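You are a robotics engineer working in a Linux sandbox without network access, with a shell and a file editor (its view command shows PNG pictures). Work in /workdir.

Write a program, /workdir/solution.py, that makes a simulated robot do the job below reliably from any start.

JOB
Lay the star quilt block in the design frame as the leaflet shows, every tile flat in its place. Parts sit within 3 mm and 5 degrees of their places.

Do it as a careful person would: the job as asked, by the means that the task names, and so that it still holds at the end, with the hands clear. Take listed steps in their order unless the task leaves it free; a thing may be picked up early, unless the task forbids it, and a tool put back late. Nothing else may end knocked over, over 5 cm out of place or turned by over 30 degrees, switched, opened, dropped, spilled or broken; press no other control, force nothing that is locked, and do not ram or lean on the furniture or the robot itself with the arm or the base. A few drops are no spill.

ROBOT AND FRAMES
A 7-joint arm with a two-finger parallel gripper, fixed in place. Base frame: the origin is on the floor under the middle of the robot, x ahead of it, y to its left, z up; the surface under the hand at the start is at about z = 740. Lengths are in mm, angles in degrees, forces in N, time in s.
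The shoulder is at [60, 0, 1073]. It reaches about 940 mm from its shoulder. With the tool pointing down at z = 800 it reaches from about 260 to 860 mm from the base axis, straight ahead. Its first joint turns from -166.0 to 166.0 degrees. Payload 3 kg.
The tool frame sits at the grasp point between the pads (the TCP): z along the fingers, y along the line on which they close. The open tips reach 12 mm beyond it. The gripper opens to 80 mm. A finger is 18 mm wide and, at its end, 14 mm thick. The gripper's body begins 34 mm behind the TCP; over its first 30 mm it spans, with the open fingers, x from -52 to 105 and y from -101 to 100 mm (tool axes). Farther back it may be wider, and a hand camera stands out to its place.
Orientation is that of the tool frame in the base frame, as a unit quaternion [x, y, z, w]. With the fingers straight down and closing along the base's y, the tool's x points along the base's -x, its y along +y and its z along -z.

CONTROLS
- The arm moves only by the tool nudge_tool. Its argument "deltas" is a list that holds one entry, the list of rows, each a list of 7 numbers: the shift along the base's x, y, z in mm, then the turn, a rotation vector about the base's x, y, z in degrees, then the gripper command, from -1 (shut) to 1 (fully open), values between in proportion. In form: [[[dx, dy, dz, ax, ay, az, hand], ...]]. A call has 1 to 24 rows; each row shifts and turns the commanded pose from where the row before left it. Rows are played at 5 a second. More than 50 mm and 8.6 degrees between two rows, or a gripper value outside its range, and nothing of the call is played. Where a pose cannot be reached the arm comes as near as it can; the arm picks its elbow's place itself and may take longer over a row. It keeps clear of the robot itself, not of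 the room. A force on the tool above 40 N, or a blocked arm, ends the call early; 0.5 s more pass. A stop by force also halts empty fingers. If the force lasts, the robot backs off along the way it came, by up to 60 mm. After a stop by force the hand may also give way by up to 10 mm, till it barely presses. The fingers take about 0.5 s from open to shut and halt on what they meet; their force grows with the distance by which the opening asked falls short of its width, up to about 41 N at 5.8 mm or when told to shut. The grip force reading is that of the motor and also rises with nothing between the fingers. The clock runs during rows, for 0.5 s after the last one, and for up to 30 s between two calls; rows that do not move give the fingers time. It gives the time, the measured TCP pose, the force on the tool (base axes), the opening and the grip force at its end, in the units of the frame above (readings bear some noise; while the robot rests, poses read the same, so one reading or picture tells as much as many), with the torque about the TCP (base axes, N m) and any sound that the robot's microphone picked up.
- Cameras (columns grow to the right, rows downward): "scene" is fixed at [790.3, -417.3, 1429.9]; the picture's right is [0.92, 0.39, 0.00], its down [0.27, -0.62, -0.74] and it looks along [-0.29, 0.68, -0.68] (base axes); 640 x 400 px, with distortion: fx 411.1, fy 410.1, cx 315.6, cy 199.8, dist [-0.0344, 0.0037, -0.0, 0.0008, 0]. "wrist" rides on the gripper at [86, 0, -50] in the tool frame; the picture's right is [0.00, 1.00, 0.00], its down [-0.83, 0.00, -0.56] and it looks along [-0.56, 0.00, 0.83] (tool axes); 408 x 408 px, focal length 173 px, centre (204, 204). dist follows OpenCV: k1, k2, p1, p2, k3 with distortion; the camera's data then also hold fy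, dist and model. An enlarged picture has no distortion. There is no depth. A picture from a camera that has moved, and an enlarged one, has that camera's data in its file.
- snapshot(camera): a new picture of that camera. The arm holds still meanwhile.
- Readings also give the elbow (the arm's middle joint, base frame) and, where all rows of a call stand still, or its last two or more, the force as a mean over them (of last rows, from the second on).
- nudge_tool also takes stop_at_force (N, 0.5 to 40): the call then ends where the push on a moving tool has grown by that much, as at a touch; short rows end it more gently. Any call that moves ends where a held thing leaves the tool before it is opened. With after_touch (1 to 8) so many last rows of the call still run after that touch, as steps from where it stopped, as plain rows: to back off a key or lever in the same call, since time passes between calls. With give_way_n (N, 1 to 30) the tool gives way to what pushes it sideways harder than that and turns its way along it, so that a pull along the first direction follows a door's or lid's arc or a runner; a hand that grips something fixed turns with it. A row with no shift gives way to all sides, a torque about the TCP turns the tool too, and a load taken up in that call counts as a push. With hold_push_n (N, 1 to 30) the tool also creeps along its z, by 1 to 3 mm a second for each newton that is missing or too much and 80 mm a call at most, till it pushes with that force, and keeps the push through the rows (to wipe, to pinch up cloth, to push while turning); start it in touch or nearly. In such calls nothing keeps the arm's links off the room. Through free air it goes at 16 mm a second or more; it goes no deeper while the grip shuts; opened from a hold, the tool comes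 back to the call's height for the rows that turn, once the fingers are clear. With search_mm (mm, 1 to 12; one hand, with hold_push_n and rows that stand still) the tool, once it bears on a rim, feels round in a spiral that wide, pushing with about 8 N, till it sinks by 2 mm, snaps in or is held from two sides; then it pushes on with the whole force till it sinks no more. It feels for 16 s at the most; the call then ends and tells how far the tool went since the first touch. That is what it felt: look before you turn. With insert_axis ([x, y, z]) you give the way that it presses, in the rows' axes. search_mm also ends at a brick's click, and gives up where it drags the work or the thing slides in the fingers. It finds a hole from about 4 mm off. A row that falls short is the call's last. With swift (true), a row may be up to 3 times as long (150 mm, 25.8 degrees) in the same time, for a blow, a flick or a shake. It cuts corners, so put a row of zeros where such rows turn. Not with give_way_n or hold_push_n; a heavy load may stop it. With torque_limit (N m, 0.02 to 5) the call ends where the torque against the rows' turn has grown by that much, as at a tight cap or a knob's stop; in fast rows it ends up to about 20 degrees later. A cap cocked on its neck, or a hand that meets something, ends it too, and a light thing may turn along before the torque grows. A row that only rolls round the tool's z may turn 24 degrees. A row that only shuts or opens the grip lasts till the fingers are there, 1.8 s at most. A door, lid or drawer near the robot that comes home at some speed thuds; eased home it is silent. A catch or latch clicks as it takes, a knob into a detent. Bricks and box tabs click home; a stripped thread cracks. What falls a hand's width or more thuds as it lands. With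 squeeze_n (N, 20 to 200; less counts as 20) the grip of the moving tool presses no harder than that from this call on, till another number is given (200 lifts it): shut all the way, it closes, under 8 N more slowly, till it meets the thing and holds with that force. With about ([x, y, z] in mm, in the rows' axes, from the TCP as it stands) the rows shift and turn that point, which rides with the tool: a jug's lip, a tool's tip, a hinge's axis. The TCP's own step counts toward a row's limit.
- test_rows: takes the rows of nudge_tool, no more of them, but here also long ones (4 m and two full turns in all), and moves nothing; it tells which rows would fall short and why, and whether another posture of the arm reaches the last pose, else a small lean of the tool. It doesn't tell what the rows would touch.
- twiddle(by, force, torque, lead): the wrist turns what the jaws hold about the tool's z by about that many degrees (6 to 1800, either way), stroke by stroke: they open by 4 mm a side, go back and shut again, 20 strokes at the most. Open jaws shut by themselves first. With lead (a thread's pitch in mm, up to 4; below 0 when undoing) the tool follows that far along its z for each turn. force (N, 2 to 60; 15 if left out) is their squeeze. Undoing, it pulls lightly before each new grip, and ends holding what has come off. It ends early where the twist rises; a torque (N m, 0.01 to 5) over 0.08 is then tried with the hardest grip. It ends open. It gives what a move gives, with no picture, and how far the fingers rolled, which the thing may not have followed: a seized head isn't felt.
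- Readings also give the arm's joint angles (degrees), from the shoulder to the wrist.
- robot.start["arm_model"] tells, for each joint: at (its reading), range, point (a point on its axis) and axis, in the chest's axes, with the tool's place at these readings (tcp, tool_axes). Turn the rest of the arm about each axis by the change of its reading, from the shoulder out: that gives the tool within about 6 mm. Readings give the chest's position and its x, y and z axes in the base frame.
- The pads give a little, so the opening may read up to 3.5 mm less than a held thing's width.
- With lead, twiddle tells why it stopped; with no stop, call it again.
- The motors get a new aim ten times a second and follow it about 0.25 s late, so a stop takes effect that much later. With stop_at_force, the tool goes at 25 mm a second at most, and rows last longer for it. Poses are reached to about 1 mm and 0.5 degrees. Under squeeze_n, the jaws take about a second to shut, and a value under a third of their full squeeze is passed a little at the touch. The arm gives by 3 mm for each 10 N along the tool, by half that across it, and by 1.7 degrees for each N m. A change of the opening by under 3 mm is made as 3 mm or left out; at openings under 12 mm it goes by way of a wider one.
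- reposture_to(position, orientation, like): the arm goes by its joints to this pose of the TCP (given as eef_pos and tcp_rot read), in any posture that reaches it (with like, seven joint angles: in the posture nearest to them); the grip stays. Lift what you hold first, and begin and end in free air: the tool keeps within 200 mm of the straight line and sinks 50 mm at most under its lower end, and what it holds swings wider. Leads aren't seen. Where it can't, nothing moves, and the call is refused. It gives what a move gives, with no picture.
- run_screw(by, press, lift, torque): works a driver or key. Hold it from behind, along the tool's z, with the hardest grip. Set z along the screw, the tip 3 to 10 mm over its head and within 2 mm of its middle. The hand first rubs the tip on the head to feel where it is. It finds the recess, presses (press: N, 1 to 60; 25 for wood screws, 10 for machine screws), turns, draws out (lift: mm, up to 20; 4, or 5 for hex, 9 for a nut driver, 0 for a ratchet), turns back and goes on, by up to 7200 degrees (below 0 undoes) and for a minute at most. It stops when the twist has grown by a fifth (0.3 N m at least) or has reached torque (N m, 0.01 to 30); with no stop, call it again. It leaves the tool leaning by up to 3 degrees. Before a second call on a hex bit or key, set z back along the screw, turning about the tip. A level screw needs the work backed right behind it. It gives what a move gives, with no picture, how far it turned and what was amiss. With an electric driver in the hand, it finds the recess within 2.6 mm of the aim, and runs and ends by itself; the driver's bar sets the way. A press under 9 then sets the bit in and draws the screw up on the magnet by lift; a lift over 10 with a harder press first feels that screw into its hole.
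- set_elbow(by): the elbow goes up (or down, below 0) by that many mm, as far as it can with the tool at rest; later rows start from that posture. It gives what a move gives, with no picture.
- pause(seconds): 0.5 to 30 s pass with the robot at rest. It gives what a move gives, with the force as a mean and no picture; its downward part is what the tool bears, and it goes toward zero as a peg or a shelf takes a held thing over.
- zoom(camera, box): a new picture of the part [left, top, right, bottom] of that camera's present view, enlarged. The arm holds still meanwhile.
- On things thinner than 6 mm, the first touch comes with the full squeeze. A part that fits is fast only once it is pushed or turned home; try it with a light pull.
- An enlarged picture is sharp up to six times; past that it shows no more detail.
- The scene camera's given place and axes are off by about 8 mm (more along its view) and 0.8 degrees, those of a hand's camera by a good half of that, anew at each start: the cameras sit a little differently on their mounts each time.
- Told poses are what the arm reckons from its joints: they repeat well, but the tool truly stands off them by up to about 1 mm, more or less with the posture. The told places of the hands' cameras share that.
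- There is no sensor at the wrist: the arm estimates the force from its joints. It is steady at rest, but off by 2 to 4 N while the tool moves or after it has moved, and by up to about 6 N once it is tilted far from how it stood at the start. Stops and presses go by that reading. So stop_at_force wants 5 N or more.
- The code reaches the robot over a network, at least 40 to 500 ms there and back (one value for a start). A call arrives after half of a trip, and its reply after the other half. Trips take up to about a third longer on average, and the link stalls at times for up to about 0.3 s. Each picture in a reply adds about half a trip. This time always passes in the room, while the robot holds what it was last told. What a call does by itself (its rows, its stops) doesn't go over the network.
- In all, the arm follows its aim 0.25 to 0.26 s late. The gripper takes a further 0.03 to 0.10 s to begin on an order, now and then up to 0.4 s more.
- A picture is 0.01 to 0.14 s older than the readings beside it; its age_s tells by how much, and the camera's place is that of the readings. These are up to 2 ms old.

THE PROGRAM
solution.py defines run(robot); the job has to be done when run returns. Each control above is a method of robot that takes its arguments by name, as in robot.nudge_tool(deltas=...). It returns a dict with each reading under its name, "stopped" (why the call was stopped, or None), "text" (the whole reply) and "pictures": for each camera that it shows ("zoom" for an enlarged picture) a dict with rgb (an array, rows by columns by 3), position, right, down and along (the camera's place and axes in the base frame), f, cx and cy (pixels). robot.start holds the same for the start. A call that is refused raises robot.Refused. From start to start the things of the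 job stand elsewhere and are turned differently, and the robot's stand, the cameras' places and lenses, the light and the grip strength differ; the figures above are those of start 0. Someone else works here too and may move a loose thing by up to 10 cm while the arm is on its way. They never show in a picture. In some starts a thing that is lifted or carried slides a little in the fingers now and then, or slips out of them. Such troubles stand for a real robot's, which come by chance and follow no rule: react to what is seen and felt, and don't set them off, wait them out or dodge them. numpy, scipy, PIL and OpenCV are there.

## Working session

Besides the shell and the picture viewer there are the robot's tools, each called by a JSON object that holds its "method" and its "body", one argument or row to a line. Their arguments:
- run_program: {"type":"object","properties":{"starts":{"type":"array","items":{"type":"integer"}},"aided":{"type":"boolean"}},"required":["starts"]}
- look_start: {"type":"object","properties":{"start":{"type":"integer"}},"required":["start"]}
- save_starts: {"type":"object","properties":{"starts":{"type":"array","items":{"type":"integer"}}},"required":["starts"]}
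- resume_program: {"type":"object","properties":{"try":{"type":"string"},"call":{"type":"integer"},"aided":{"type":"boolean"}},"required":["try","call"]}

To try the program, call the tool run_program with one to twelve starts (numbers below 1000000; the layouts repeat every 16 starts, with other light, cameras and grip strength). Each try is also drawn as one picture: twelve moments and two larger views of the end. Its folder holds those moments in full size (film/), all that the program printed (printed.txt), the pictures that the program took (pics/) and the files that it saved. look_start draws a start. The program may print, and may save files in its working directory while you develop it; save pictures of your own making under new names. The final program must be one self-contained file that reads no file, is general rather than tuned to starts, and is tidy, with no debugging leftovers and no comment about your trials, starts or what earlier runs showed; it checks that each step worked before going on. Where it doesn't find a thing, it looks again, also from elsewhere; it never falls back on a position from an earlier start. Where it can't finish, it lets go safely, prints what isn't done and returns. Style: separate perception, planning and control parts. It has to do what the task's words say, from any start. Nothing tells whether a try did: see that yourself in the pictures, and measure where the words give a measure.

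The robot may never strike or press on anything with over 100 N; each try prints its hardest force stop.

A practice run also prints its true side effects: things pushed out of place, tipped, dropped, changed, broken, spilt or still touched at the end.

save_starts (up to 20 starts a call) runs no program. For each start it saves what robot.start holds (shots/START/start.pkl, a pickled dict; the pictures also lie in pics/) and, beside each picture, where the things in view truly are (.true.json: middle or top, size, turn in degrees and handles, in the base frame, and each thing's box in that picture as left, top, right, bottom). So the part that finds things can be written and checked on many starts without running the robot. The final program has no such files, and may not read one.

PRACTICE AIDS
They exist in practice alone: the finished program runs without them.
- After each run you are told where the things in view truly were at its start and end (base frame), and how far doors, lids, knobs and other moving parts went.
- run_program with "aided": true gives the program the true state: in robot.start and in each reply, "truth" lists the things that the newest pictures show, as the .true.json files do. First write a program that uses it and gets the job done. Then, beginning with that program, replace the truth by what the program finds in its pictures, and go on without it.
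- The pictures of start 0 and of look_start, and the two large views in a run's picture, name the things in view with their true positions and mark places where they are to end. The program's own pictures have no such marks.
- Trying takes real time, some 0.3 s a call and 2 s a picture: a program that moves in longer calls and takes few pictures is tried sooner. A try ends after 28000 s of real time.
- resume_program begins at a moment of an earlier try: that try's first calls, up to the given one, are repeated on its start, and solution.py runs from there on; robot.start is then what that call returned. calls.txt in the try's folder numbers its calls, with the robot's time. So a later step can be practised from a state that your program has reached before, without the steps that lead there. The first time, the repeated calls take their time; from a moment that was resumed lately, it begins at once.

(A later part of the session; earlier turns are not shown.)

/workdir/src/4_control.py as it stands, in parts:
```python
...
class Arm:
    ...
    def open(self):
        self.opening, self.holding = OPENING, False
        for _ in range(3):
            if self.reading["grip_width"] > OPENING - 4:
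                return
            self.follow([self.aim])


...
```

```bash
cd /workdir; cat src/3_planning.py
```

```text
# ----------------------------------------------------------------------------------------------
# Planning
# ----------------------------------------------------------------------------------------------

OPENING = 25.0
FINGERS_BOX, LOAD_BOX = ((-11, 11), (-36, 36), (-34, 12)), ((-45, 45), (-45, 45), (-34, 25))
TILTS = (0, 4, 8, 12, 16, 20, 24, 28, 32, 35, 38, 41)
HEADROOM = 12.0
LEAFLET_MARGIN = 18.0
SPOTS = np.array([SHOULDER[:2] + radius * np.array([np.cos(angle), np.sin(angle)])
                  for radius in range(460, 781, 20) for angle in np.radians(np.arange(-140, 141, 2))])


def tool_pose(position, heading, tilt=0.0):
    """The hand with its camera toward `heading` and its fingers leaning that way by `tilt`."""
    return flat(*position, heading) @ np.diag([1, -1, -1, 1]) @ motion([0, 0, 0, 0, tilt, 0])


def bearing_of(pose):
    x, y = pose[:2, 3] - SHOULDER[:2]
    return np.degrees(np.arctan2(y, x))


def radius_of(pose):
    return np.linalg.norm(pose[:2, 3] - SHOULDER[:2])


def polar(radius, bearing, z):
    return transform(flat(*SHOULDER[:2], 0, bearing), [radius, 0, z])


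def heading_of(tool):
    """The hand's heading, counted so that the wrist can turn from any one to any other."""
    heading, bearing = np.degrees(np.arctan2(tool[1, 1], tool[0, 1])) + 90, bearing_of(tool)
    return bearing + 45 + (heading - bearing - 45) % 360


def reach_left(tool, slack=0.0):
    """How far the arm could still stretch at this pose; below 0 if it can't take the pose."""
    roll, radius, tilt = heading_of(tool) - bearing_of(tool), radius_of(tool), slope_of(tool)
    outward = tool[:2, 2] @ (tool[:2, 3] - SHOULDER[:2]) / radius
    if not 80 - slack <= roll <= 372 + slack or radius < 270 - slack:
        return -np.inf
    if tilt > 5 + slack and radius < 430:
        return -np.inf
    if tilt > 13 + slack and (radius < 560 - 4 * slack or outward < 0.5 * np.sin(np.radians(tilt))):
        return -np.inf
    return ARM_SPAN - np.linalg.norm(wrist_of(tool) - SHOULDER)


def grip_pose(tile, heading, tilt):
    """The hand on a tile's knob, with the finger tips just clear of the cloth."""
    lean = np.radians(tilt)
    height = PLATE + 2.0 + FINGER_TIP * np.cos(lean) + FINGER_HALF * abs(np.sin(lean))
    back = (height - (PLATE + KNOB_TOP) / 2 - 1.5) * np.tan(lean)
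    return tile @ flat(0, 0, 0, heading - yaw_of(tile)) @ tool_pose([-back, 0, height], 0, tilt)


def between(start, goal, step=45.0, turn=8.0):
    """Even steps along the straight way from one pose of the hand to another."""
    headings = heading_of(start), heading_of(goal)
    first, last = (flat(0, 0, 0, -heading)[:3, :3] @ pose[:3, :3]
                   for heading, pose in zip(headings, (start, goal)))
    lean = Rotation.from_matrix(last @ first.T).as_rotvec(degrees=True)
    shift, swing = goal[:3, 3] - start[:3, 3], headings[1] - headings[0]
    count = int(max(np.linalg.norm(shift) / step, (abs(swing) + np.linalg.norm(lean)) / turn)) + 1
    return [flat(*(start[:3, 3] + share * shift), headings[0] + share * swing)
            @ motion([0, 0, 0, *(share * lean)]) @ make_pose(np.zeros(3), first)
            for share in np.arange(1, count + 1) / count]


def gap(tool, boxes, points):
    """The least distance from some points to boxes that ride with the hand; below 0 inside."""
    if not len(points):
        return np.inf
    boxes, local = np.array(boxes, float), (points - tool[:3, 3]) @ tool[:3, :3]
    beyond = np.maximum(boxes[:, None, :, 0] - local, local - boxes[:, None, :, 1])
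    return beyond.max(axis=2).min()


@dataclass
class Move:
    """How to take a tile and where to put it: in a slot, turned by `turn`, or else at a spot."""
    grip: np.ndarray
    slot: Slot = None
    turn: float = 0.0
    spot: np.ndarray = None


class World:
    """What is known of the table."""

    def __init__(self):
        self.frame = self.leaflet = None
        self.slots, self.tiles = [], []
        self.bare = np.zeros(len(SPOTS), bool)

    def empty_slots(self, kind):
        return [slot for slot in self.slots if slot.kind is kind and not slot.filled]

    def placed(self, without=None):
        """The kind and pose of each tile, loose or laid."""
        return ([(tile.kind, tile.pose) for tile in self.tiles if tile is not without]
                + [(slot.kind, self.frame @ slot.pose) for slot in self.slots if slot.filled])

    def solids(self, without=None):
        return [solid for kind, pose in self.placed(without) for solid in tile_solids(kind, pose)]

    def off_frame(self, points):
        """How far points on the table lie outside the frame."""
        return np.abs(transform(inverse(self.frame), points)[..., :2]).max(axis=-1) - FRAME_OUTER

    def goal(self, move):
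        if move.slot is None:
            return move.spot
        return self.frame @ move.slot.pose @ flat(0, 0, 0, move.turn)


class Planner:
    """Chooses grips, places and ways for the hand, around all but the tile that it is to move."""

    def __init__(self, world, tile=None):
        self.world, self.tile = world, tile
        self.tall, self.low = np.zeros((0, 3)), np.zeros((0, 3))
        if world.leaflet is not None:
            grid = np.meshgrid(np.linspace(-LEAFLET_HALF, LEAFLET_HALF, 22),
                               np.linspace(0, LEAFLET_LENGTH, 16))
            self.tall = transform(leaflet_face(world.leaflet),
                                  at_height(np.stack(grid, axis=-1).reshape(-1, 2), 0))
        if world.frame is not None:
            side = [(x, y, FRAME_TOP) for x in (FRAME_INNER, FRAME_OUTER) for y in range(-105, 106, 10)]
            parts = [transform(world.frame @ flat(0, 0, 0, turn), side) for turn in (0, 90, 180, 270)]
            for _, pose in world.placed(tile):
                doubt = 0.5 if world.off_frame(pose[:3, 3]) < 0 else 5.0
                parts.append(transform(pose, at_height(circle(KNOB_RADIUS + doubt), KNOB_TOP)))
            self.low = np.vstack(parts)

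    def carry_height(self):
        """The height at which the underside of a carried tile clears all that lies about."""
        return self.low[:, 2].max(initial=TABLE + FRAME_FLOOR + KNOB_TOP) + HEADROOM

    def raised(self, tool, tile):
        return shifted(tool, z=max(self.carry_height() - tile[2, 3], 25.0))

    def room(self, tool, front=LOAD_BOX):
        """The hand's distance from the leaflet, beyond the margin that is kept."""
        return gap(tool, [front, *HAND_BOXES], self.tall) - LEAFLET_MARGIN

    def strain(self, tool, slack=0.0):
        """How awkward a pose at a knob is; infinite where the hand can't be there."""
        spare = reach_left(tool, slack)
        if spare < 1.5 - slack / 4:
            return np.inf
        near = self.low[np.linalg.norm(self.low[:, :2] - tool[:2, 3], axis=1) < 160]
        fingers = gap(tool, finger_boxes(OPENING), near[near[:, 2] > tool[2, 3] - FINGER_TIP - 2])
        body = min(gap(tool, HAND_BOXES[:1], near),
                   transform(tool, box_corners(HAND_BOXES[0]))[:, 2].min() - TABLE - PLATE)
        room = self.room(tool, FINGERS_BOX)
        if min(fingers, body, room) < 1.0 - slack / 2:
            return np.inf
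        return (3 * (1 - ramp(spare, 0, 14)) ** 2 + 2 * (1 - ramp(fingers, 0, 7))
                + (1 - ramp(body, 0, 8)) + (1 - ramp(room, 0, 25)) + slope_of(tool) / 12)

    def blindness(self, pose, tool):
        """What it costs that the fingers hide one edge of a triangle from the camera."""
        facing = wrap(heading_of(tool) - yaw_of(pose) - 45, 180)
        return (self.tile.kind.period == 360) * 1.2 * ramp(abs(facing), 10, 40)

    def grips(self, pose, hand):
        """The ways to take a tile at this pose, as (cost, pose of the hand), the best first."""
        tilts = TILTS if slope_of(pose) < 3 else (-24, -16, -8, *TILTS[:7])
        found = []
        for tilt in tilts:
            for heading in bearing_of(pose) + np.arange(0, 360, 10):
                tool = grip_pose(pose, heading, tilt)
                swing = abs(heading_of(tool) - heading_of(hand))
                cost = self.strain(tool) + self.blindness(pose, tool) + abs(tilt) / 24 + swing / 200
                found.append((cost, tool))
        return sorted((grip for grip in found if grip[0] < np.inf), key=lambda grip: grip[0])

    def into_slot(self, pose, grips):
        """The best move that takes the tile from this pose straight to a free slot, or None."""
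        kind, best, least = self.tile.kind, None, np.inf
        for cost, grip in grips:
            if cost >= least:
                break
            hold = inverse(pose) @ grip
            for slot in self.world.empty_slots(kind):
                for turn in range(0, 360, kind.period):
                    move = Move(grip, slot, turn)
                    tool = self.world.goal(move) @ hold
                    total = cost + abs(heading_of(tool) - heading_of(grip)) / 200
                    if total < least:
                        total += self.strain(tool)
                    if total < least:
                        best, least = move, total
        return best

    def free_spots(self, near):
        """Bare places on the mat with room for a tile, the nearest first."""
        spots = at_height(SPOTS[self.world.bare], TABLE)
        spots = spots[self.world.off_frame(spots) > 60]
        for _, pose in self.world.placed(self.tile):
            spots = spots[np.linalg.norm(spots[:, :2] - pose[:2, 3], axis=1) > 95]
        return spots[np.argsort(np.linalg.norm(spots - near[:3, 3], axis=1))]

    def onto_mat(self, pose, grips):
        """A move to a spot on the mat from which the tile can go to a slot, or None."""
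        tries = 0
        for _, grip in grips[:4]:
            hold = inverse(pose) @ grip
            for spot in self.free_spots(pose)[:120]:
                swing = bearing_of(flat(*spot)) - bearing_of(pose)
                for turn in (0, -30, 15, -60, 60, 120, 180):
                    goal = flat(*spot, yaw_of(pose) + swing + turn)
                    if radius_of(goal) > 770 or self.strain(goal @ hold) > self.strain(grip) + 1.5:
                        continue
                    if self.into_slot(goal, self.grips(goal, goal @ hold)):
                        return Move(grip, spot=goal)
                    tries += 1
                    if tries > 12:
                        return None
        return None

    def plan(self, hand):
        """The next move for the tile, or None if there is no safe one."""
        pose = self.tile.pose
        grips = self.grips(pose, hand)
        return self.into_slot(pose, grips) or self.onto_mat(pose, grips)

    def route(self, start, goal, upright=False):
        """Steps from one raised pose of the hand to another, in reach and clear of the leaflet."""
        def drawn_in(tool, by):
            position = polar(max(radius_of(tool) - by, 330), bearing_of(tool), tool[2, 3])
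            return (tool_pose(position, heading_of(tool)) if upright
                    else make_pose(position, tool[:3, :3]))

        def worst(poses):
            return min(min(self.room(pose), reach_left(pose, 8.0), 0.0) for pose in poses)

        routes, enough = [], worst([start, goal]) - 1.0
        for first, last in [(0, 0), (0, 80), (80, 0), (80, 80), (0, 160), (160, 0), (160, 160),
                            (260, 260)]:
            stops = [start, *(drawn_in(tool, by) for tool, by in ((start, first), (goal, last)) if by),
                     goal]
            routes.append([pose for a, b in zip(stops, stops[1:]) for pose in between(a, b)])
            if worst(routes[-1]) >= enough:
                return routes[-1]
        return max(routes, key=worst)
```

```bash
cd /workdir; cat src/4_control.py
```

```text
# ----------------------------------------------------------------------------------------------
# Control
# ----------------------------------------------------------------------------------------------

TOUCH = 8.0
KNOB_WIDTHS = (8.5, 15.5)
LOW_HOVER = PLATE + 3.5


class Trouble(Exception):
    """A step that did not work."""


class Arm:
    """Plays paths of poses, and keeps track of the commanded pose, from which the rows count."""

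    def __init__(self, robot):
        self.robot, self.reading = robot, robot.start
        self.aim = self.pose
        self.opening, self.holding = OPENING, False

    @property
    def pose(self):
        return make_pose(self.reading["eef_pos"],
                         Rotation.from_quat(self.reading["tcp_rot"]).as_matrix())

    def has_knob(self):
        return KNOB_WIDTHS[0] < self.reading["grip_width"] < KNOB_WIDTHS[1]

    def follow(self, poses, **options):
        """Whether the hand got to the end of the path."""
        for first in range(0, len(poses), 24):
            path = [self.aim, *poses[first:first + 24]]
            rows = [[*(b[:3, 3] - a[:3, 3]).tolist(), *six_of(b @ inverse(a))[3:].tolist(),
                     self.opening / 40 - 1] for a, b in zip(path, path[1:])]
            self.reading = self.robot.nudge_tool(deltas=[rows], **options)
            arrived = self.track(path)
            if self.holding and not self.has_knob():
                self.holding = False
                raise Trouble("the tile slipped out of the fingers")
            if not arrived:
                return False
        return True

    def track(self, path):
        pose, stopped = self.pose, bool(self.reading["stopped"])
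        aim = path[-1]
        if stopped:
            aim = min(path, key=lambda step: np.linalg.norm(step[:3, 3] - pose[:3, 3]))
            aim = shifted(aim, z=pose[2, 3] - aim[2, 3])
        offset = six_of(inverse(aim) @ pose)
        close = np.linalg.norm(offset[:3]) < 4 and np.linalg.norm(offset[3:]) < 2
        self.aim = aim @ motion(0.2 * offset) if close else pose
        return close and not stopped

    def move(self, poses):
        if not self.follow(poses):
            raise Trouble("the hand did not get where it was sent")

    def rise_to(self, z):
        if z > self.aim[2, 3] + 3:
            self.move(between(self.aim, shifted(self.aim, z=z - self.aim[2, 3]), 25))

    def lower(self, goal, step):
        """Feels its way down to a pose; gives the height above it at which the hand ends."""
        for _ in range(2):
            arrived = self.follow(between(self.aim, goal, step), stop_at_force=TOUCH)
            if arrived or self.pose[2, 3] - goal[2, 3] < 1.5:
                break
        return self.pose[2, 3] - goal[2, 3]

    def shut(self):
        self.opening = 0.0
        self.follow([self.aim])
        self.holding = self.has_knob()
        if not self.holding:
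            raise Trouble("the fingers did not shut on a knob")

    def open(self):
        self.opening, self.holding = OPENING, False
        for _ in range(3):
            if self.reading["grip_width"] > OPENING - 4:
                return
            self.follow([self.aim])


class Job:
    """Surveys the table, lays the tiles step by step and checks the block."""

    def __init__(self, robot):
        self.arm, self.world = Arm(robot), World()
        self.eyes = Eyes(robot, self.arm)
        self.hold = None

    def run(self):
        self.survey()
        for _ in range(3):
            for kind in STEPS:
                self.lay_all(kind)
            if self.inspect():
                return
        raise Trouble("the block does not pass its check")

    # Getting about

    def go(self, goal, tile=None):
        planner = Planner(self.world, tile)
        self.arm.move(planner.route(self.arm.aim, goal, upright=not self.arm.holding))

    def clear(self):
        """Lifts the hand to where it, and what it may hold, passes over the tiles."""
        self.arm.rise_to(Planner(self.world).carry_height() + KNOB_TOP)

    def views_from_afar(self):
        """Pictures of both cameras, with the hand at one high viewpoint after another."""
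        yield self.eyes.look("scene")
        middle = bearing_of(self.arm.aim if self.world.frame is None else self.world.frame)
        for bearing in middle + np.array([0, -30, -55, 30, 55]):
            self.go(tool_pose(polar(560, bearing, TABLE + 295), bearing + 180))
            yield self.eyes.look("wrist")
            yield self.eyes.look("scene")

    # Surveying

    def survey(self):
        for camera, picture in self.eyes.robot.start["pictures"].items():
            self.eyes.view(camera, picture)
        self.seek_frame()
        self.calibrate_cameras()
        for view in self.views_from_afar():
            mirrored = self.note_leaflet(view)
            if mirrored is not None:
                self.world.slots = star_slots(mirrored)
                self.note_tiles(view)
                return
        raise Trouble("the leaflet can't be read")

    def seek_frame(self):
        for view in self.views_from_afar():
            if self.note_frame(view):
                if self.world.leaflet is None:
                    self.note_leaflet(view)
                return
        raise Trouble("the design frame is not to be seen")

    def note_frame(self, view):
        """Takes the frame's rough pose from a view, keeping the way round that it is counted."""
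        found, known = find_frame(view), self.world.frame
        if found is not None:
            quarters = 0 if known is None else round((yaw_of(known) - yaw_of(found)) / 90)
            self.world.frame = found @ flat(0, 0, 0, 90 * quarters)
        return found is not None

    def note_leaflet(self, view):
        """Takes the leaflet's pose from a view; gives whether its star is mirrored, or None."""
        for leaflet in find_leaflet(view, self.world.frame):
            read = read_diagram(view, leaflet)
            if read is not None:
                self.world.leaflet = leaflet @ flat(read[1][0], 0, 0)
                return read[0]
        return None

    def calibrate_cameras(self):
        """Finds how the cameras truly sit, from views of the empty frame."""
        world, eyes = self.world, self.eyes
        for _ in range(3):
            views, outlines = [], []
            for inward, aside, height, turn in ((20, 0, 175, 180), (0, 25, 130, 110),
                                                (15, 0, 85, 180), (10, -25, 140, 250)):
                bearing = bearing_of(world.frame)
                position = transform(flat(*world.frame[:3, 3], bearing), [-inward, aside, height])
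                self.go(tool_pose(position, bearing + turn))
                view = eyes.look()
                if self.note_frame(view) or views:
                    views.append(view)
                    outlines.append(world.frame)
            if len(views) >= 3:
                correction, fit = calibrate(views, outlines, world.frame, WRIST_DOUBT)
                if fit.share > 0.75:
                    eyes.corrections["wrist"], world.frame = correction, fit.pose
                    break
            self.seek_frame()
        else:
            raise Trouble("the hand's camera can't be calibrated on the frame")
        bearing = bearing_of(world.frame)
        self.go(tool_pose(polar(400, bearing, TABLE + 260), bearing + 200))
        for view in self.views_from_afar():
            outline = find_frame(view) if view.distortion is not None else None
            if outline is not None:
                correction, fit = calibrate([view], [outline], world.frame, SCENE_DOUBT)
                if fit.share > 0.6:
                    eyes.corrections["scene"] = correction
                    return

    def note_tiles(self, view):
        """Brings the list of loose tiles and the map of bare mat up to date with a view."""
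        world = self.world
        world.bare |= view.shows_mat(SPOTS, 50) > 0.95
        world.tiles = [tile for tile in world.tiles if view.shows_mat(tile.pose[:2, 3], 12) < 0.8]
        bounds = view.mat_bounds(40)
        for kind in STEPS if bounds else ():
            for pose in find_tiles(view, kind, bounds, 3.0, solids=[leaflet_solid(world.leaflet)]):
                known = any(tile.kind is kind and apart(tile.pose, pose) < 35 for tile in world.tiles)
                if not known and world.off_frame(pose[:3, 3]) > 10 and radius_of(pose) < 1000:
                    world.tiles.append(Tile(kind, pose))

    def measure_frame(self, view, solids):
        """Refines the frame's pose as seen from here; gives whether it was where it was thought."""
        world = self.world
        fit = fit_frame([view], world.frame, (0.7, 0.7, 0.2, 0.1, 0.1, 0.2), (3, 1.5), solids)
        if fit.share > 0.6 or fit.count + 8 > fit.count / max(fit.share, 0.01):
            world.frame = flat(*fit.pose[:2, 3], TABLE, yaw_of(fit.pose))
            return True
        self.arm.rise_to(TABLE + 150)
        view = self.eyes.look()
        if not self.note_frame(view):
            self.seek_frame()
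            return False
        fit = fit_frame([view], world.frame, (6, 6, 0.2, 0.1, 0.1, 3), (9, 4, 1.5), world.solids())
        world.frame = flat(*fit.pose[:2, 3], TABLE, yaw_of(fit.pose))
        return False

    # Laying

    def lay_all(self, kind):
        """One step of the leaflet."""
        for _ in range(6 + 4 * len(self.world.empty_slots(kind))):
            if not self.world.empty_slots(kind):
                return
            tile = self.choose(kind)
            try:
                while tile in self.world.tiles:
                    self.shift(tile)
            except Trouble as trouble:
                print(f"A {kind.name} tile needs another go: {trouble}.")
                tile.failures += 1
                self.recover(tile)
        if self.world.empty_slots(kind):
            raise Trouble(f"a {kind.name} tile can't be laid")

    def choose(self, kind):
        """The loose tile to lay next; looks round until one shows that has not yet given trouble."""
        tiles = []
        for view in self.views_from_afar():
            self.note_tiles(view)
            tiles = [tile for tile in self.world.tiles if tile.kind is kind]
            if any(tile.failures < 2 for tile in tiles):
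                break
        if not tiles:
            raise Trouble(f"no {kind.name} tile is to be seen")
        return min(tiles, key=lambda tile: (self.world.off_frame(tile.pose[:3, 3]) > 30,
                                            tile.failures, -radius_of(tile.pose)))

    def shift(self, tile):
        """Takes a tile and puts it in a slot, or at a spot from which it can get there."""
        move = self.approach(tile)
        self.take(tile, move)
        self.put(tile, move)
        if move.slot is not None:
            self.check(tile, move)

    def approach(self, tile):
        """Goes over a tile until the camera finds it there; gives the move for it."""
        off = np.inf
        for _ in range(5):
            planner = Planner(self.world, tile)
            move = planner.plan(self.arm.aim)
            if move is None:
                raise Trouble("the hand can't get at it")
            above = planner.raised(move.grip, tile.pose)
            if off < 12 and np.linalg.norm(six_of(inverse(self.arm.aim) @ above)[3:]) < 14:
                return move
            self.go(above, tile)
            before = tile.pose
            self.locate(tile)
            off = apart(before, tile.pose)
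        raise Trouble("it does not stay where it was seen")

    def locate(self, tile):
        """Measures a loose tile from where the hand is, or else from higher up."""
        others = [pose for kind, pose in self.world.placed(tile) if kind is tile.kind]
        laid = [solid for solid in self.world.solids(tile)
                if self.world.off_frame(solid.mean(axis=0)) < 0]
        for height in (0, 150):
            self.arm.rise_to(TABLE + height)
            fit = locate_tile(self.eyes.look(), tile.kind, tile.pose, others, laid)
            if fit is not None:
                tile.pose = fit.pose
                return
        self.world.tiles.remove(tile)
        raise Trouble("it is not where it was seen")

    def take(self, tile, move):
        arm = self.arm
        arm.move(between(arm.aim, shifted(move.grip, z=20)))
        if arm.lower(move.grip, 5.0) > 4:
            raise Trouble("the fingers met something on their way down")
        arm.shut()
        view = self.eyes.look()
        centred = tile.pose.copy()
        centred[:3, 3] -= view.tool[:3, 1] * (inverse(view.tool) @ tile.pose)[1, 3]
        view = self.eyes.close_up(view, tile.kind, centred)
        fit = refit_tile([view], tile.kind, centred, GRIPPED)
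        self.hold = inverse(view.tool) @ (fit.pose if convincing(fit) else centred)
        arm.move(between(arm.aim, Planner(self.world, tile).raised(arm.aim, tile.pose), 25))

    def measure_hold(self, tile, wide):
        """Notes whether and how the tile has slid in the fingers."""
        view = self.eyes.close_up(wide, tile.kind, wide.tool @ self.hold)
        fit = refit_tile([view], tile.kind, view.tool @ self.hold, FIXED)
        if convincing(fit):
            self.hold = inverse(view.tool) @ fit.pose

    def put(self, tile, move):
        """Carries the held tile over its goal, lines it up, and lowers it until it lies there."""
        arm, world = self.arm, self.world

        def target():
            tool = world.goal(move) @ inverse(self.hold)
            if Planner(world, tile).strain(tool, slack=4.0) == np.inf:
                self.set_down(tile)
                raise Trouble("the hand can't bring it to its place as it is held")
            return tool

        low, landings = False, 0
        for _ in range(12):
            tool = target()
            if low:
                arm.lower(shifted(tool, z=LOW_HOVER), 5.0)
            else:
                self.clear()
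                self.go(Planner(world, tile).raised(tool, world.goal(move)), tile)
            view = self.eyes.look()
            self.measure_hold(tile, view)
            solids = [*world.solids(tile), *tile_solids(tile.kind, view.tool @ self.hold)]
            steady = move.slot is None or self.measure_frame(view, solids)
            change = six_of(inverse(tool) @ target())
            off = max(np.linalg.norm(change[:3]), np.linalg.norm(change[3:]))
            if not steady or off > 4:
                low = False
            elif not low:
                low = True
            elif off < 1.5:
                landings += 1
                if arm.lower(shifted(target(), z=-0.3), 2.5) < 3.0 or landings == 3:
                    break
                arm.rise_to(tool[2, 3] + LOW_HOVER)
        else:
            raise Trouble("it can't be lined up with its place")
        tile.pose = arm.pose @ self.hold
        self.let_go()

    def let_go(self):
        self.hold = None
        self.arm.open()
        self.clear()

    def set_down(self, tile):
        """Puts the held tile on the nearest bare mat, so that it can be taken afresh."""
        arm, planner = self.arm, Planner(self.world, tile)
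        self.clear()
        held = arm.aim @ self.hold
        for spot in planner.free_spots(held):
            level = flat(*spot, yaw_of(held)) @ inverse(self.hold)
            kept = shifted(arm.aim, *(spot - held[:3, 3]))
            tools = [tool for tool in (level, kept) if planner.strain(tool) < np.inf]
            if tools:
                self.go(planner.raised(tools[0], flat(*spot)), tile)
                arm.lower(tools[0], 4.0)
                break
        else:
            arm.lower(shifted(arm.aim, z=TABLE - held[2, 3]), 4.0)
        tile.pose = arm.pose @ self.hold
        self.let_go()

    def recover(self, tile):
        """Leaves the hand empty and clear, and notes where a tile that it had may be."""
        if self.arm.holding:
            try:
                self.set_down(tile)
            except Trouble:
                self.arm.holding = False
        if self.hold is not None:
            fallen = self.arm.pose @ self.hold
            tile.pose = flat(*fallen[:2, 3], TABLE + FRAME_FLOOR, yaw_of(fallen))
        self.let_go()

    # Checking

    def seat_of(self, slot, expected, wide):
        """Fits the tile in a slot; gives the fit and whether it lies flat in its place."""
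        view = self.eyes.close_up(wide, slot.kind, expected)
        knobs = [tile_solids(kind, pose)[1] for kind, pose in self.world.placed()
                 if apart(pose, expected) > 15]
        fit = refit_tile([view], slot.kind, expected, (1.5, 1.5, 0.3, 0.3, 0.3, 2), knobs)
        error = inverse(expected) @ fit.pose
        seated = (np.hypot(*error[:2, 3]) < 1.9 and error[2, 3] < 1.6 and slope_of(error) < 2.2
                  and abs(yaw_of(error)) < 2.8)
        return fit, seated and convincing(fit)

    def check(self, tile, move):
        view = self.eyes.look()
        self.measure_frame(view, self.world.solids())
        fit, seated = self.seat_of(move.slot, self.world.goal(move), view)
        if not seated:
            tile.pose = fit.pose if convincing(fit) else tile.pose
            raise Trouble("it does not lie flat in its place")
        move.slot.filled = True
        self.world.tiles.remove(tile)

    def inspect(self):
        """Looks over the whole block; tiles that are out of place count as loose again."""
        world, doubtful = self.world, list(self.world.slots)
        for turn in (180, 110, 250):
            bearing = bearing_of(world.frame)
            self.go(tool_pose(world.frame[:3, 3] + [0, 0, 115], bearing + turn))
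            view = self.eyes.look()
            if not self.measure_frame(view, world.solids()):
                continue
            doubtful = [slot for slot in doubtful
                        if not self.seat_of(slot, world.frame @ slot.pose, view)[1]]
            if not doubtful:
                return True
        for slot in doubtful:
            slot.filled = False
            world.tiles.append(Tile(slot.kind, world.frame @ slot.pose))
        return False

    def finish(self):
        """Lets go of anything still held, and draws the hand back from the work."""
        arm = self.arm
        if arm.holding:
            arm.lower(shifted(arm.aim, z=TABLE + KNOB_TOP - arm.aim[2, 3]), 4.0)
        self.let_go()
        arm.rise_to(TABLE + 150)
        bearing = bearing_of(arm.aim)
        self.go(tool_pose(polar(430, bearing, TABLE + 260), heading_of(arm.aim)))


def run(robot):
    job = Job(robot)
    for part in (job.run, job.finish):
        try:
            part()
        except (Trouble, robot.Refused) as trouble:
            print(f"Stopped: {trouble}.")
    missing = [slot.kind.name for slot in job.world.slots if not slot.filled]
    if missing or not job.world.slots:
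        print("Not done: tiles still to lay:", ", ".join(missing) or "all")
    else:
        print("The star quilt block is laid.")
```

```bash
cd /workdir; cat dev/devtail.py dev/rp.py dev/load.py dev/an1.py dev/an2.py dev/sheet.py; ls runs/007_start0; ls runs/007_start0/pics | head -30; ls runs/007_start0/pics | wc -l; head -30 runs/007_start0/calls.txt
```

```text
# ---- dev logging ----
import pickle as _pk, time as _tm, traceback as _tb
np.set_printoptions(precision=2, suppress=True, linewidth=200)
_D = dict(n=0, truth=None, fits=[], pic=None)
def _tp(t):
    P = flat(t['centre'][0], t['centre'][1], t['foot_top_z'][0], t['yaw'])
    return P @ flat(-12.2, -12.2, 0) if 'triangle' in t['name'] else P
class _R:
    def __init__(s, r): s.r = r; s.start = r.start; s.Refused = r.Refused
    def __getattr__(s, k):
        def f(**a):
            _D['n'] += 1
            o = getattr(s.r, k)(**a)
            if o.get('truth'): _D['truth'] = o['truth']
            if k == 'nudge_tool':
                d = np.sum(a['deltas'][0], axis=0)
                print(f"  #{_D['n']} {o['clock']} rows {len(a['deltas'][0])} d", d[:3].round(1), 'at', o['eef_pos'], 'F', o['wrist_force'], 'w', o['grip_width'], 'q', np.round(o['joint angles']).astype(int), o['stopped'] or '', *[l for l in o['text'].split('\n') if 'sound' in l or 'short' in l])
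            else: _D['pic'] = _D['n']
            return o
        return f
_view0 = Eyes.view
def _view(s, c, p):
    v = _view0(s, c, p); v.n = _D['n']; v.cam = c; v.gains = s.gains[c]; return v
Eyes.view = _view
def _vd(v): return dict(n=v.n, cam=v.cam, corr=v.correction, gains=v.gains, tool=v.tool, covers=v.covers)
def _wrap(name, show):
    f0 = globals()[name]
    def f(*a, **k):
        t = _tm.process_time(); o = f0(*a, **k)
        try: show(o, _tm.process_time() - t, *a, **k)
        except Exception: _tb.print_exc()
        return o
    globals()[name] = f
def _truth_err(kind, pose):
    c = [t for t in _D['truth'] or [] if t['name'].startswith(kind.name)]
    if not c: return ''
    t = min(c, key=lambda t: apart(_tp(t), pose)); P = _tp(t)
    return f"| truth off {(pose[:3, 3] - P[:3, 3]).round(1)} {wrap(yaw_of(pose) - yaw_of(P), kind.period):.1f} tilt {t['tilt']}"
def _s_refit(o, t, views, kind, guess, spread, solids=(), **k):
    print(f"    refit@{views[0].n} {kind.name} sp{spread[0]} d", six_of(inverse(guess) @ o.pose), o.count, f"{o.share:.2f} z {o.pose[2, 3]:.1f} sl {slope_of(o.pose):.1f} {t:.1f}s", _truth_err(kind, o.pose))
    _D['fits'].append(dict(what='tile', view=_vd(views[0]), kind=kind.name, guess=guess, spread=spread, solids=list(solids), pose=o.pose, count=o.count, share=o.share, truth=_D['truth']))
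_wrap('refit_tile', _s_refit)
def _s_frame(o, t, views, guess, spread, reaches, solids=()):
    if spread[0] == 20: return
    print(f"    frame@{views[0].n} d", six_of(inverse(guess) @ o.pose), o.count, f"{o.share:.2f}", 'at', six_of(o.pose)[[0, 1, 5]])
    _D['fits'].append(dict(what='frame', view=_vd(views[0]), guess=guess, spread=spread, solids=list(solids), pose=o.pose, count=o.count, share=o.share, truth=_D['truth']))
_wrap('fit_frame', _s_frame)
_wrap('calibrate', lambda o, t, *a: print('    calib', six_of(o[0]), six_of(o[1].pose)[[0, 1, 5]], o[1].count, round(o[1].share, 2)))
_wrap('locate_tile', lambda o, t, view, *a: print(f'    locate@{view.n}', None if o is None else six_of(o.pose), f'{t:.1f}s'))
_plan0 = Planner.plan
def _plan(s, hand):
    t = _tm.process_time(); m = _plan0(s, hand)
    if m is None: print('   plan none', six_of(s.tile.pose))
    else:
        tool = s.world.goal(m) @ inverse(s.tile.pose) @ m.grip
        print(f"   plan {s.tile.kind.name} at", six_of(s.tile.pose)[[0, 1, 5]], f"r {radius_of(m.grip):.0f} roll {heading_of(m.grip) - bearing_of(m.grip):.0f} tilt {slope_of(m.grip):.0f} strain {s.strain(m.grip):.1f} ->", 'spot' if m.slot is None else f'slot {s.world.slots.index(m.slot)}', tool[:2, 3].round(), f"roll {heading_of(tool) - bearing_of(tool):.0f} strain {s.strain(tool):.1f} {_tm.process_time() - t:.1f}s")
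    return m
Planner.plan = _plan
_nt0 = Job.note_tiles
def _nt(s, view):
    t = _tm.process_time(); _nt0(s, view)
    print(f'   tiles@{view.n}', *[f"{t.kind.name[0]}({t.pose[0, 3]:.0f},{t.pose[1, 3]:.0f})" + '!' * t.failures for t in s.world.tiles], f'{_tm.process_time() - t:.1f}s')
    _D['fits'].append(dict(what='tiles', view=_vd(view), frame=s.world.frame, leaflet=s.world.leaflet, truth=_D['truth']))
Job.note_tiles = _nt
_lg0 = Job.let_go
def _lg(s):
    if s.hold is not None: print('   release; in frame', six_of(inverse(s.world.frame) @ s.arm.pose @ s.hold))
    _lg0(s)
Job.let_go = _lg
_run0 = run
def run(robot):
    t = _tm.time()
    try: _run0(_R(robot))
    finally:
        _pk.dump(_D['fits'], open('fits.pkl', 'wb')); print('real time', round(_tm.time() - t))
from load import *
import os
def pic(path):
    j=json.load(open(path[:-4]+'.json')); j['rgb']=np.array(Image.open(path).convert('RGB')); return j
if __name__=='__main__':
    print({k:v for k,v in pic('/workdir/runs/006_start6/pics/008_zoom.png').items() if k!='rgb'})
KIND={k.name:k for k in S.STEPS}
def fits(run): return pickle.load(open(f'/workdir/runs/{run}/fits.pkl','rb'))
def view(run,vd):
    f=glob.glob(f"/workdir/runs/{run}/pics/{vd['n']:03d}_*.png"); f=[x for x in f if vd['n']>0 or vd['cam'] in x][0]
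    return S.View(pic(f),vd['corr'],vd['gains'],vd['tool'],vd['covers'])
def overlay(v,kind,pose,solids=(),reach=1.5,scale=1,extra=()):
    im=draw(v,[(tile_line(kind,pose),(255,0,255)),*extra],scale)
    for u in S.trace_tile(v,kind,pose,reach,solids).found: cv2.circle(im,(int(round((u[0]+.5)*scale)),int(round((u[1]+.5)*scale))),1,(0,255,255),-1)
    return im
import sys,types,pickle,json,time,numpy as np,cv2,glob
from PIL import Image
from sheet import sheet
np.set_printoptions(precision=2,suppress=True,linewidth=170)
src=''.join(open(f).read() for f in sorted(glob.glob('/workdir/src/[0-9]_*.py')))
S=types.ModuleType('S'); sys.modules['S']=S; exec(compile(src,'S','exec'),S.__dict__)
def start(s): return pickle.load(open(f'/workdir/shots/{s}/start.pkl','rb'))
def truth(s):
    T=json.load(open(f'/workdir/shots/{s}/pics/000_scene.true.json'))['things']
    return T
def true_pose(t):
    P=S.flat(t['centre'][0],t['centre'][1],740,t['yaw'])
    if 'triangle' in t['name']: P=P@S.flat(-12.2,-12.2,0)
    return P
def draw(view,items,scale=1):
    im=np.clip(view.rgb*115,0,255).astype(np.uint8)
    im=cv2.resize(im,None,fx=scale,fy=scale,interpolation=cv2.INTER_CUBIC)
    for pts,col in items:
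        p=(view.project(pts)+.5)*scale-.5
        cv2.polylines(im,[np.clip(p*16,-1e6,1e6).astype(np.int32)],True,col,1,cv2.LINE_AA,4)
    return im
def tile_line(kind,pose): return S.transform(pose,S.at_height(kind.outline,S.PLATE))
def frame_line(pose): return S.transform(pose,S.at_height(S.SQUARE/29.7*105,16))
def leaf_line(pose): return S.transform(S.leaflet_face(pose),[[-210,0,0],[210,0,0],[210,297,0],[-210,297,0]])
from rp import *
for run in ['007_start0','007_start6','007_start12','007_start14']:
    F=fits(run); res={}; last=None; fz=[]
    for e in F:
        if e['what']=='frame':
            v=view(run,e['view']); G=S.flat(*e['pose'][:2,3],740,S.yaw_of(e['pose']))
            f=S.fit_frame([v],G,(2,2,2,.15,.15,.5),(2,1.5),e['solids']); last=(v,f.pose); fz.append((v.tool[2,3],f.pose[2,3]-740))
        elif e['what']=='tile' and e['spread'][5]==2 and e['share']>.6:
            v=view(run,e['view']); k=KIND[e['kind']]
            if abs(e['pose'][2,3]-749)>3 or S.slope_of(e['pose'])>3: continue
            G=S.flat(*e['pose'][:2,3],749,S.yaw_of(e['pose']))
            f=S.fit_tile([v],k,G,(3,3,3,.15,.15,2),(2,1),e['solids']); fw=S.fit_tile([last[0]],k,f.pose,(3,3,3,.15,.15,2),(2,1.5),e['solids'])
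            res.setdefault((k.name,'hi' if v.tool[2,3]>830 else 'lo'),[]).append([f.pose[2,3]-749,f.pose[2,3]-last[1][2,3]-9,fw.pose[2,3]-749])
    fz=np.array(fz); print(run,'frame dz',[(lo,fz[(fz[:,0]>lo)&(fz[:,0]<hi),1].mean().round(2),fz[(fz[:,0]>lo)&(fz[:,0]<hi),1].std().round(2)) for lo,hi in((770,795),(795,830),(830,900)) if ((fz[:,0]>lo)&(fz[:,0]<hi)).any()])
    for k,r in sorted(res.items()): print('  ',k,len(r),np.median(r,axis=0),np.std(r,axis=0))
from rp import *
run='007_start14'; F=fits(run); ims=[]
for e in F:
    if e['what']=='tile' and e['view']['n'] in (35,40,47,52,55) and (e['view']['n']!=55 or abs(e['guess'][2,3]-750)<1):
        v=view(run,e['view']); ims.append(overlay(v,KIND[e['kind']],e['pose'],e['solids'],scale=2))
run='007_start12'
for e in fits(run):
    if e['what']=='tile' and e['view']['n'] in (290,294,298):
        v=view(run,e['view']); ims.append(overlay(v,KIND[e['kind']],e['pose'],e['solids'],scale=2))
sheet(ims,'/tmp/a.png',4,500)
import sys
from PIL import Image
def sheet(files,out,cols=4,size=408,gamma=1.0):
    rows=(len(files)+cols-1)//cols
    W=Image.new('RGB',(cols*size,rows*size))
    for i,f in enumerate(files):
        im=(Image.open(f) if isinstance(f,str) else Image.fromarray(f)).convert('RGB')
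        s=size/max(im.size); im=im.resize((int(im.size[0]*s),int(im.size[1]*s)),Image.LANCZOS)
        if gamma!=1: im=im.point(lambda v:255*(v/255)**gamma)
        W.paste(im,((i%cols)*size,(i//cols)*size))
    W.save(out)
if __name__=='__main__':
    sheet(sys.argv[5:],sys.argv[1],int(sys.argv[2]),int(sys.argv[3]),float(sys.argv[4]))
calls.txt
film
film.png
fits.pkl
pics
printed.txt
solution.py
000_scene.json
000_scene.png
000_wrist.json
000_wrist.png
001_scene.json
001_scene.png
003_wrist.json
003_wrist.png
006_wrist.json
006_wrist.png
008_wrist.json
008_wrist.png
011_wrist.json
011_wrist.png
013_scene.json
013_scene.png
014_scene.json
014_scene.png
015_scene.json
015_scene.png
017_wrist.json
017_wrist.png
022_wrist.json
022_wrist.png
023_zoom.json
023_zoom.png
027_wrist.json
027_wrist.png
028_zoom.json
028_zoom.png
312
1 0.1 s snapshot
2 2.8 s nudge_tool
3 2.9 s snapshot
4 5.7 s nudge_tool
5 5.7 s snapshot
6 8.4 s nudge_tool
7 8.5 s snapshot
8 11.1 s nudge_tool
9 11.2 s snapshot
10 13.9 s nudge_tool
11 14.0 s snapshot
12 14.7 s snapshot
13 17.1 s snapshot
14 21.0 s nudge_tool
15 21.1 s snapshot
16 22.4 s nudge_tool
17 23.9 s nudge_tool
18 24.9 s nudge_tool
19 24.9 s snapshot
20 25.1 s zoom
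21 26.3 s nudge_tool
22 28.1 s nudge_tool
23 28.1 s snapshot
24 28.2 s zoom
25 30.0 s nudge_tool
26 30.1 s snapshot
27 30.2 s zoom
28 32.0 s nudge_tool
29 33.0 s nudge_tool
30 34.0 s nudge_tool
```

```bash
cd /workdir; python3 - <<'E'
import re
s=open('dev/rp.py').read()
s=s.replace('''def view(run,vd):
    f=glob.glob(f"/workdir/runs/{run}/pics/{vd['n']:03d}_*.png"); f=[x for x in f if vd['n']>0 or vd['cam'] in x][0]
''','''import functools
@functools.lru_cache(None)
def picmap(run):
    calls=[int(l.split()[0]) for l in open(f'/workdir/runs/{run}/calls.txt') if l.split() and l.split()[0].isdigit() and ('snapshot' in l or 'zoom' in l)]
    files=sorted((f for f in glob.glob(f'/workdir/runs/{run}/pics/*.png') if not os.path.basename(f).startswith('000')),key=lambda f:int(os.path.basename(f).split('_')[0]))
    if len(calls)!=len(files): print('picmap',run,len(calls),len(files))
    return dict(zip(calls,files))
def view(run,vd):
    f=picmap(run)[vd['n']] if vd['n']>0 else f"/workdir/runs/{run}/pics/000_{vd['cam']}.png"
''')
open('dev/rp.py','w').write(s)
E
cd dev; time python3 an1.py; python3 an2.py
```

```text
007_start0 frame dz [(770, np.float64(0.06), np.float64(0.21)), (795, np.float64(-0.03), np.float64(0.18)), (830, np.float64(0.32), np.float64(0.0))]
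   ('blue', 'hi') 4 [0.61 0.29 1.05] [0.22 0.22 0.36]
   ('blue', 'lo') 4 [0.33 0.41 0.34] [0.14 0.21 0.29]
   ('cream', 'hi') 4 [0.83 0.51 3.14] [0.37 0.37 0.53]
   ('cream', 'lo') 4 [0.73 0.77 2.32] [0.15 0.19 0.36]
   ('red', 'hi') 4 [0.67 0.35 0.87] [0.45 0.45 1.69]
   ('red', 'lo') 2 [-0.2  -0.22  1.19] [0.1  0.15 0.22]
   ('yellow', 'lo') 1 [0.6  0.74 1.66] [0. 0. 0.]
007_start6 frame dz [(770, np.float64(0.11), np.float64(0.19)), (795, np.float64(0.08), np.float64(0.17)), (830, np.float64(0.13), np.float64(0.11))]
   ('blue', 'hi') 4 [0.42 0.43 0.19] [0.18 0.18 0.18]
   ('blue', 'lo') 4 [0.43 0.39 0.26] [0.06 0.17 0.26]
   ('cream', 'hi') 4 [0.6  0.62 2.42] [0.24 0.24 0.58]
   ('cream', 'lo') 5 [0.76 0.61 1.35] [1.1  1.09 1.01]
   ('red', 'hi') 7 [1.58 1.59 2.64] [0.82 0.8  1.38]
   ('red', 'lo') 4 [0.34 0.36 1.06] [0.49 0.49 0.5 ]
   ('yellow', 'hi') 1 [1.59 1.61 3.06] [0. 0. 0.]
   ('yellow', 'lo') 1 [0.07 0.02 1.49] [0. 0. 0.]
007_start12 frame dz [(770, np.float64(0.1), np.float64(0.22)), (795, np.float64(0.19), np.float64(0.36)), (830, np.float64(0.14), np.float64(0.03))]
   ('blue', 'hi') 4 [0.66 0.55 1.03] [0.18 0.18 0.8 ]
   ('blue', 'lo') 4 [0.63 0.16 0.66] [0.06 0.44 0.29]
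   ('cream', 'hi') 4 [1.   0.89 3.87] [0.38 0.38 1.  ]
   ('cream', 'lo') 4 [1.03 1.13 2.05] [0.1  0.22 0.18]
   ('red', 'hi') 5 [0.48 0.37 2.72] [0.51 0.52 0.8 ]
   ('red', 'lo') 4 [0.15 0.05 1.14] [0.18 0.27 0.81]
   ('yellow', 'hi') 1 [1.2  1.09 1.28] [0. 0. 0.]
   ('yellow', 'lo') 1 [0.8  0.86 2.13] [0. 0. 0.]
007_start14 frame dz [(770, np.float64(-0.07), np.float64(0.13)), (795, np.float64(-0.01), np.float64(0.21))]
   ('cream', 'lo') 4 [0.37 0.47 1.9 ] [0.24 0.09 0.25]
   ('red', 'lo') 7 [0.03 0.22 0.96] [0.59 0.48 0.96]
   ('yellow', 'lo') 1 [0.56 0.43 1.05] [0. 0. 0.]
real	0m19.951s
user	0m13.337s
sys	0m0.497s
```

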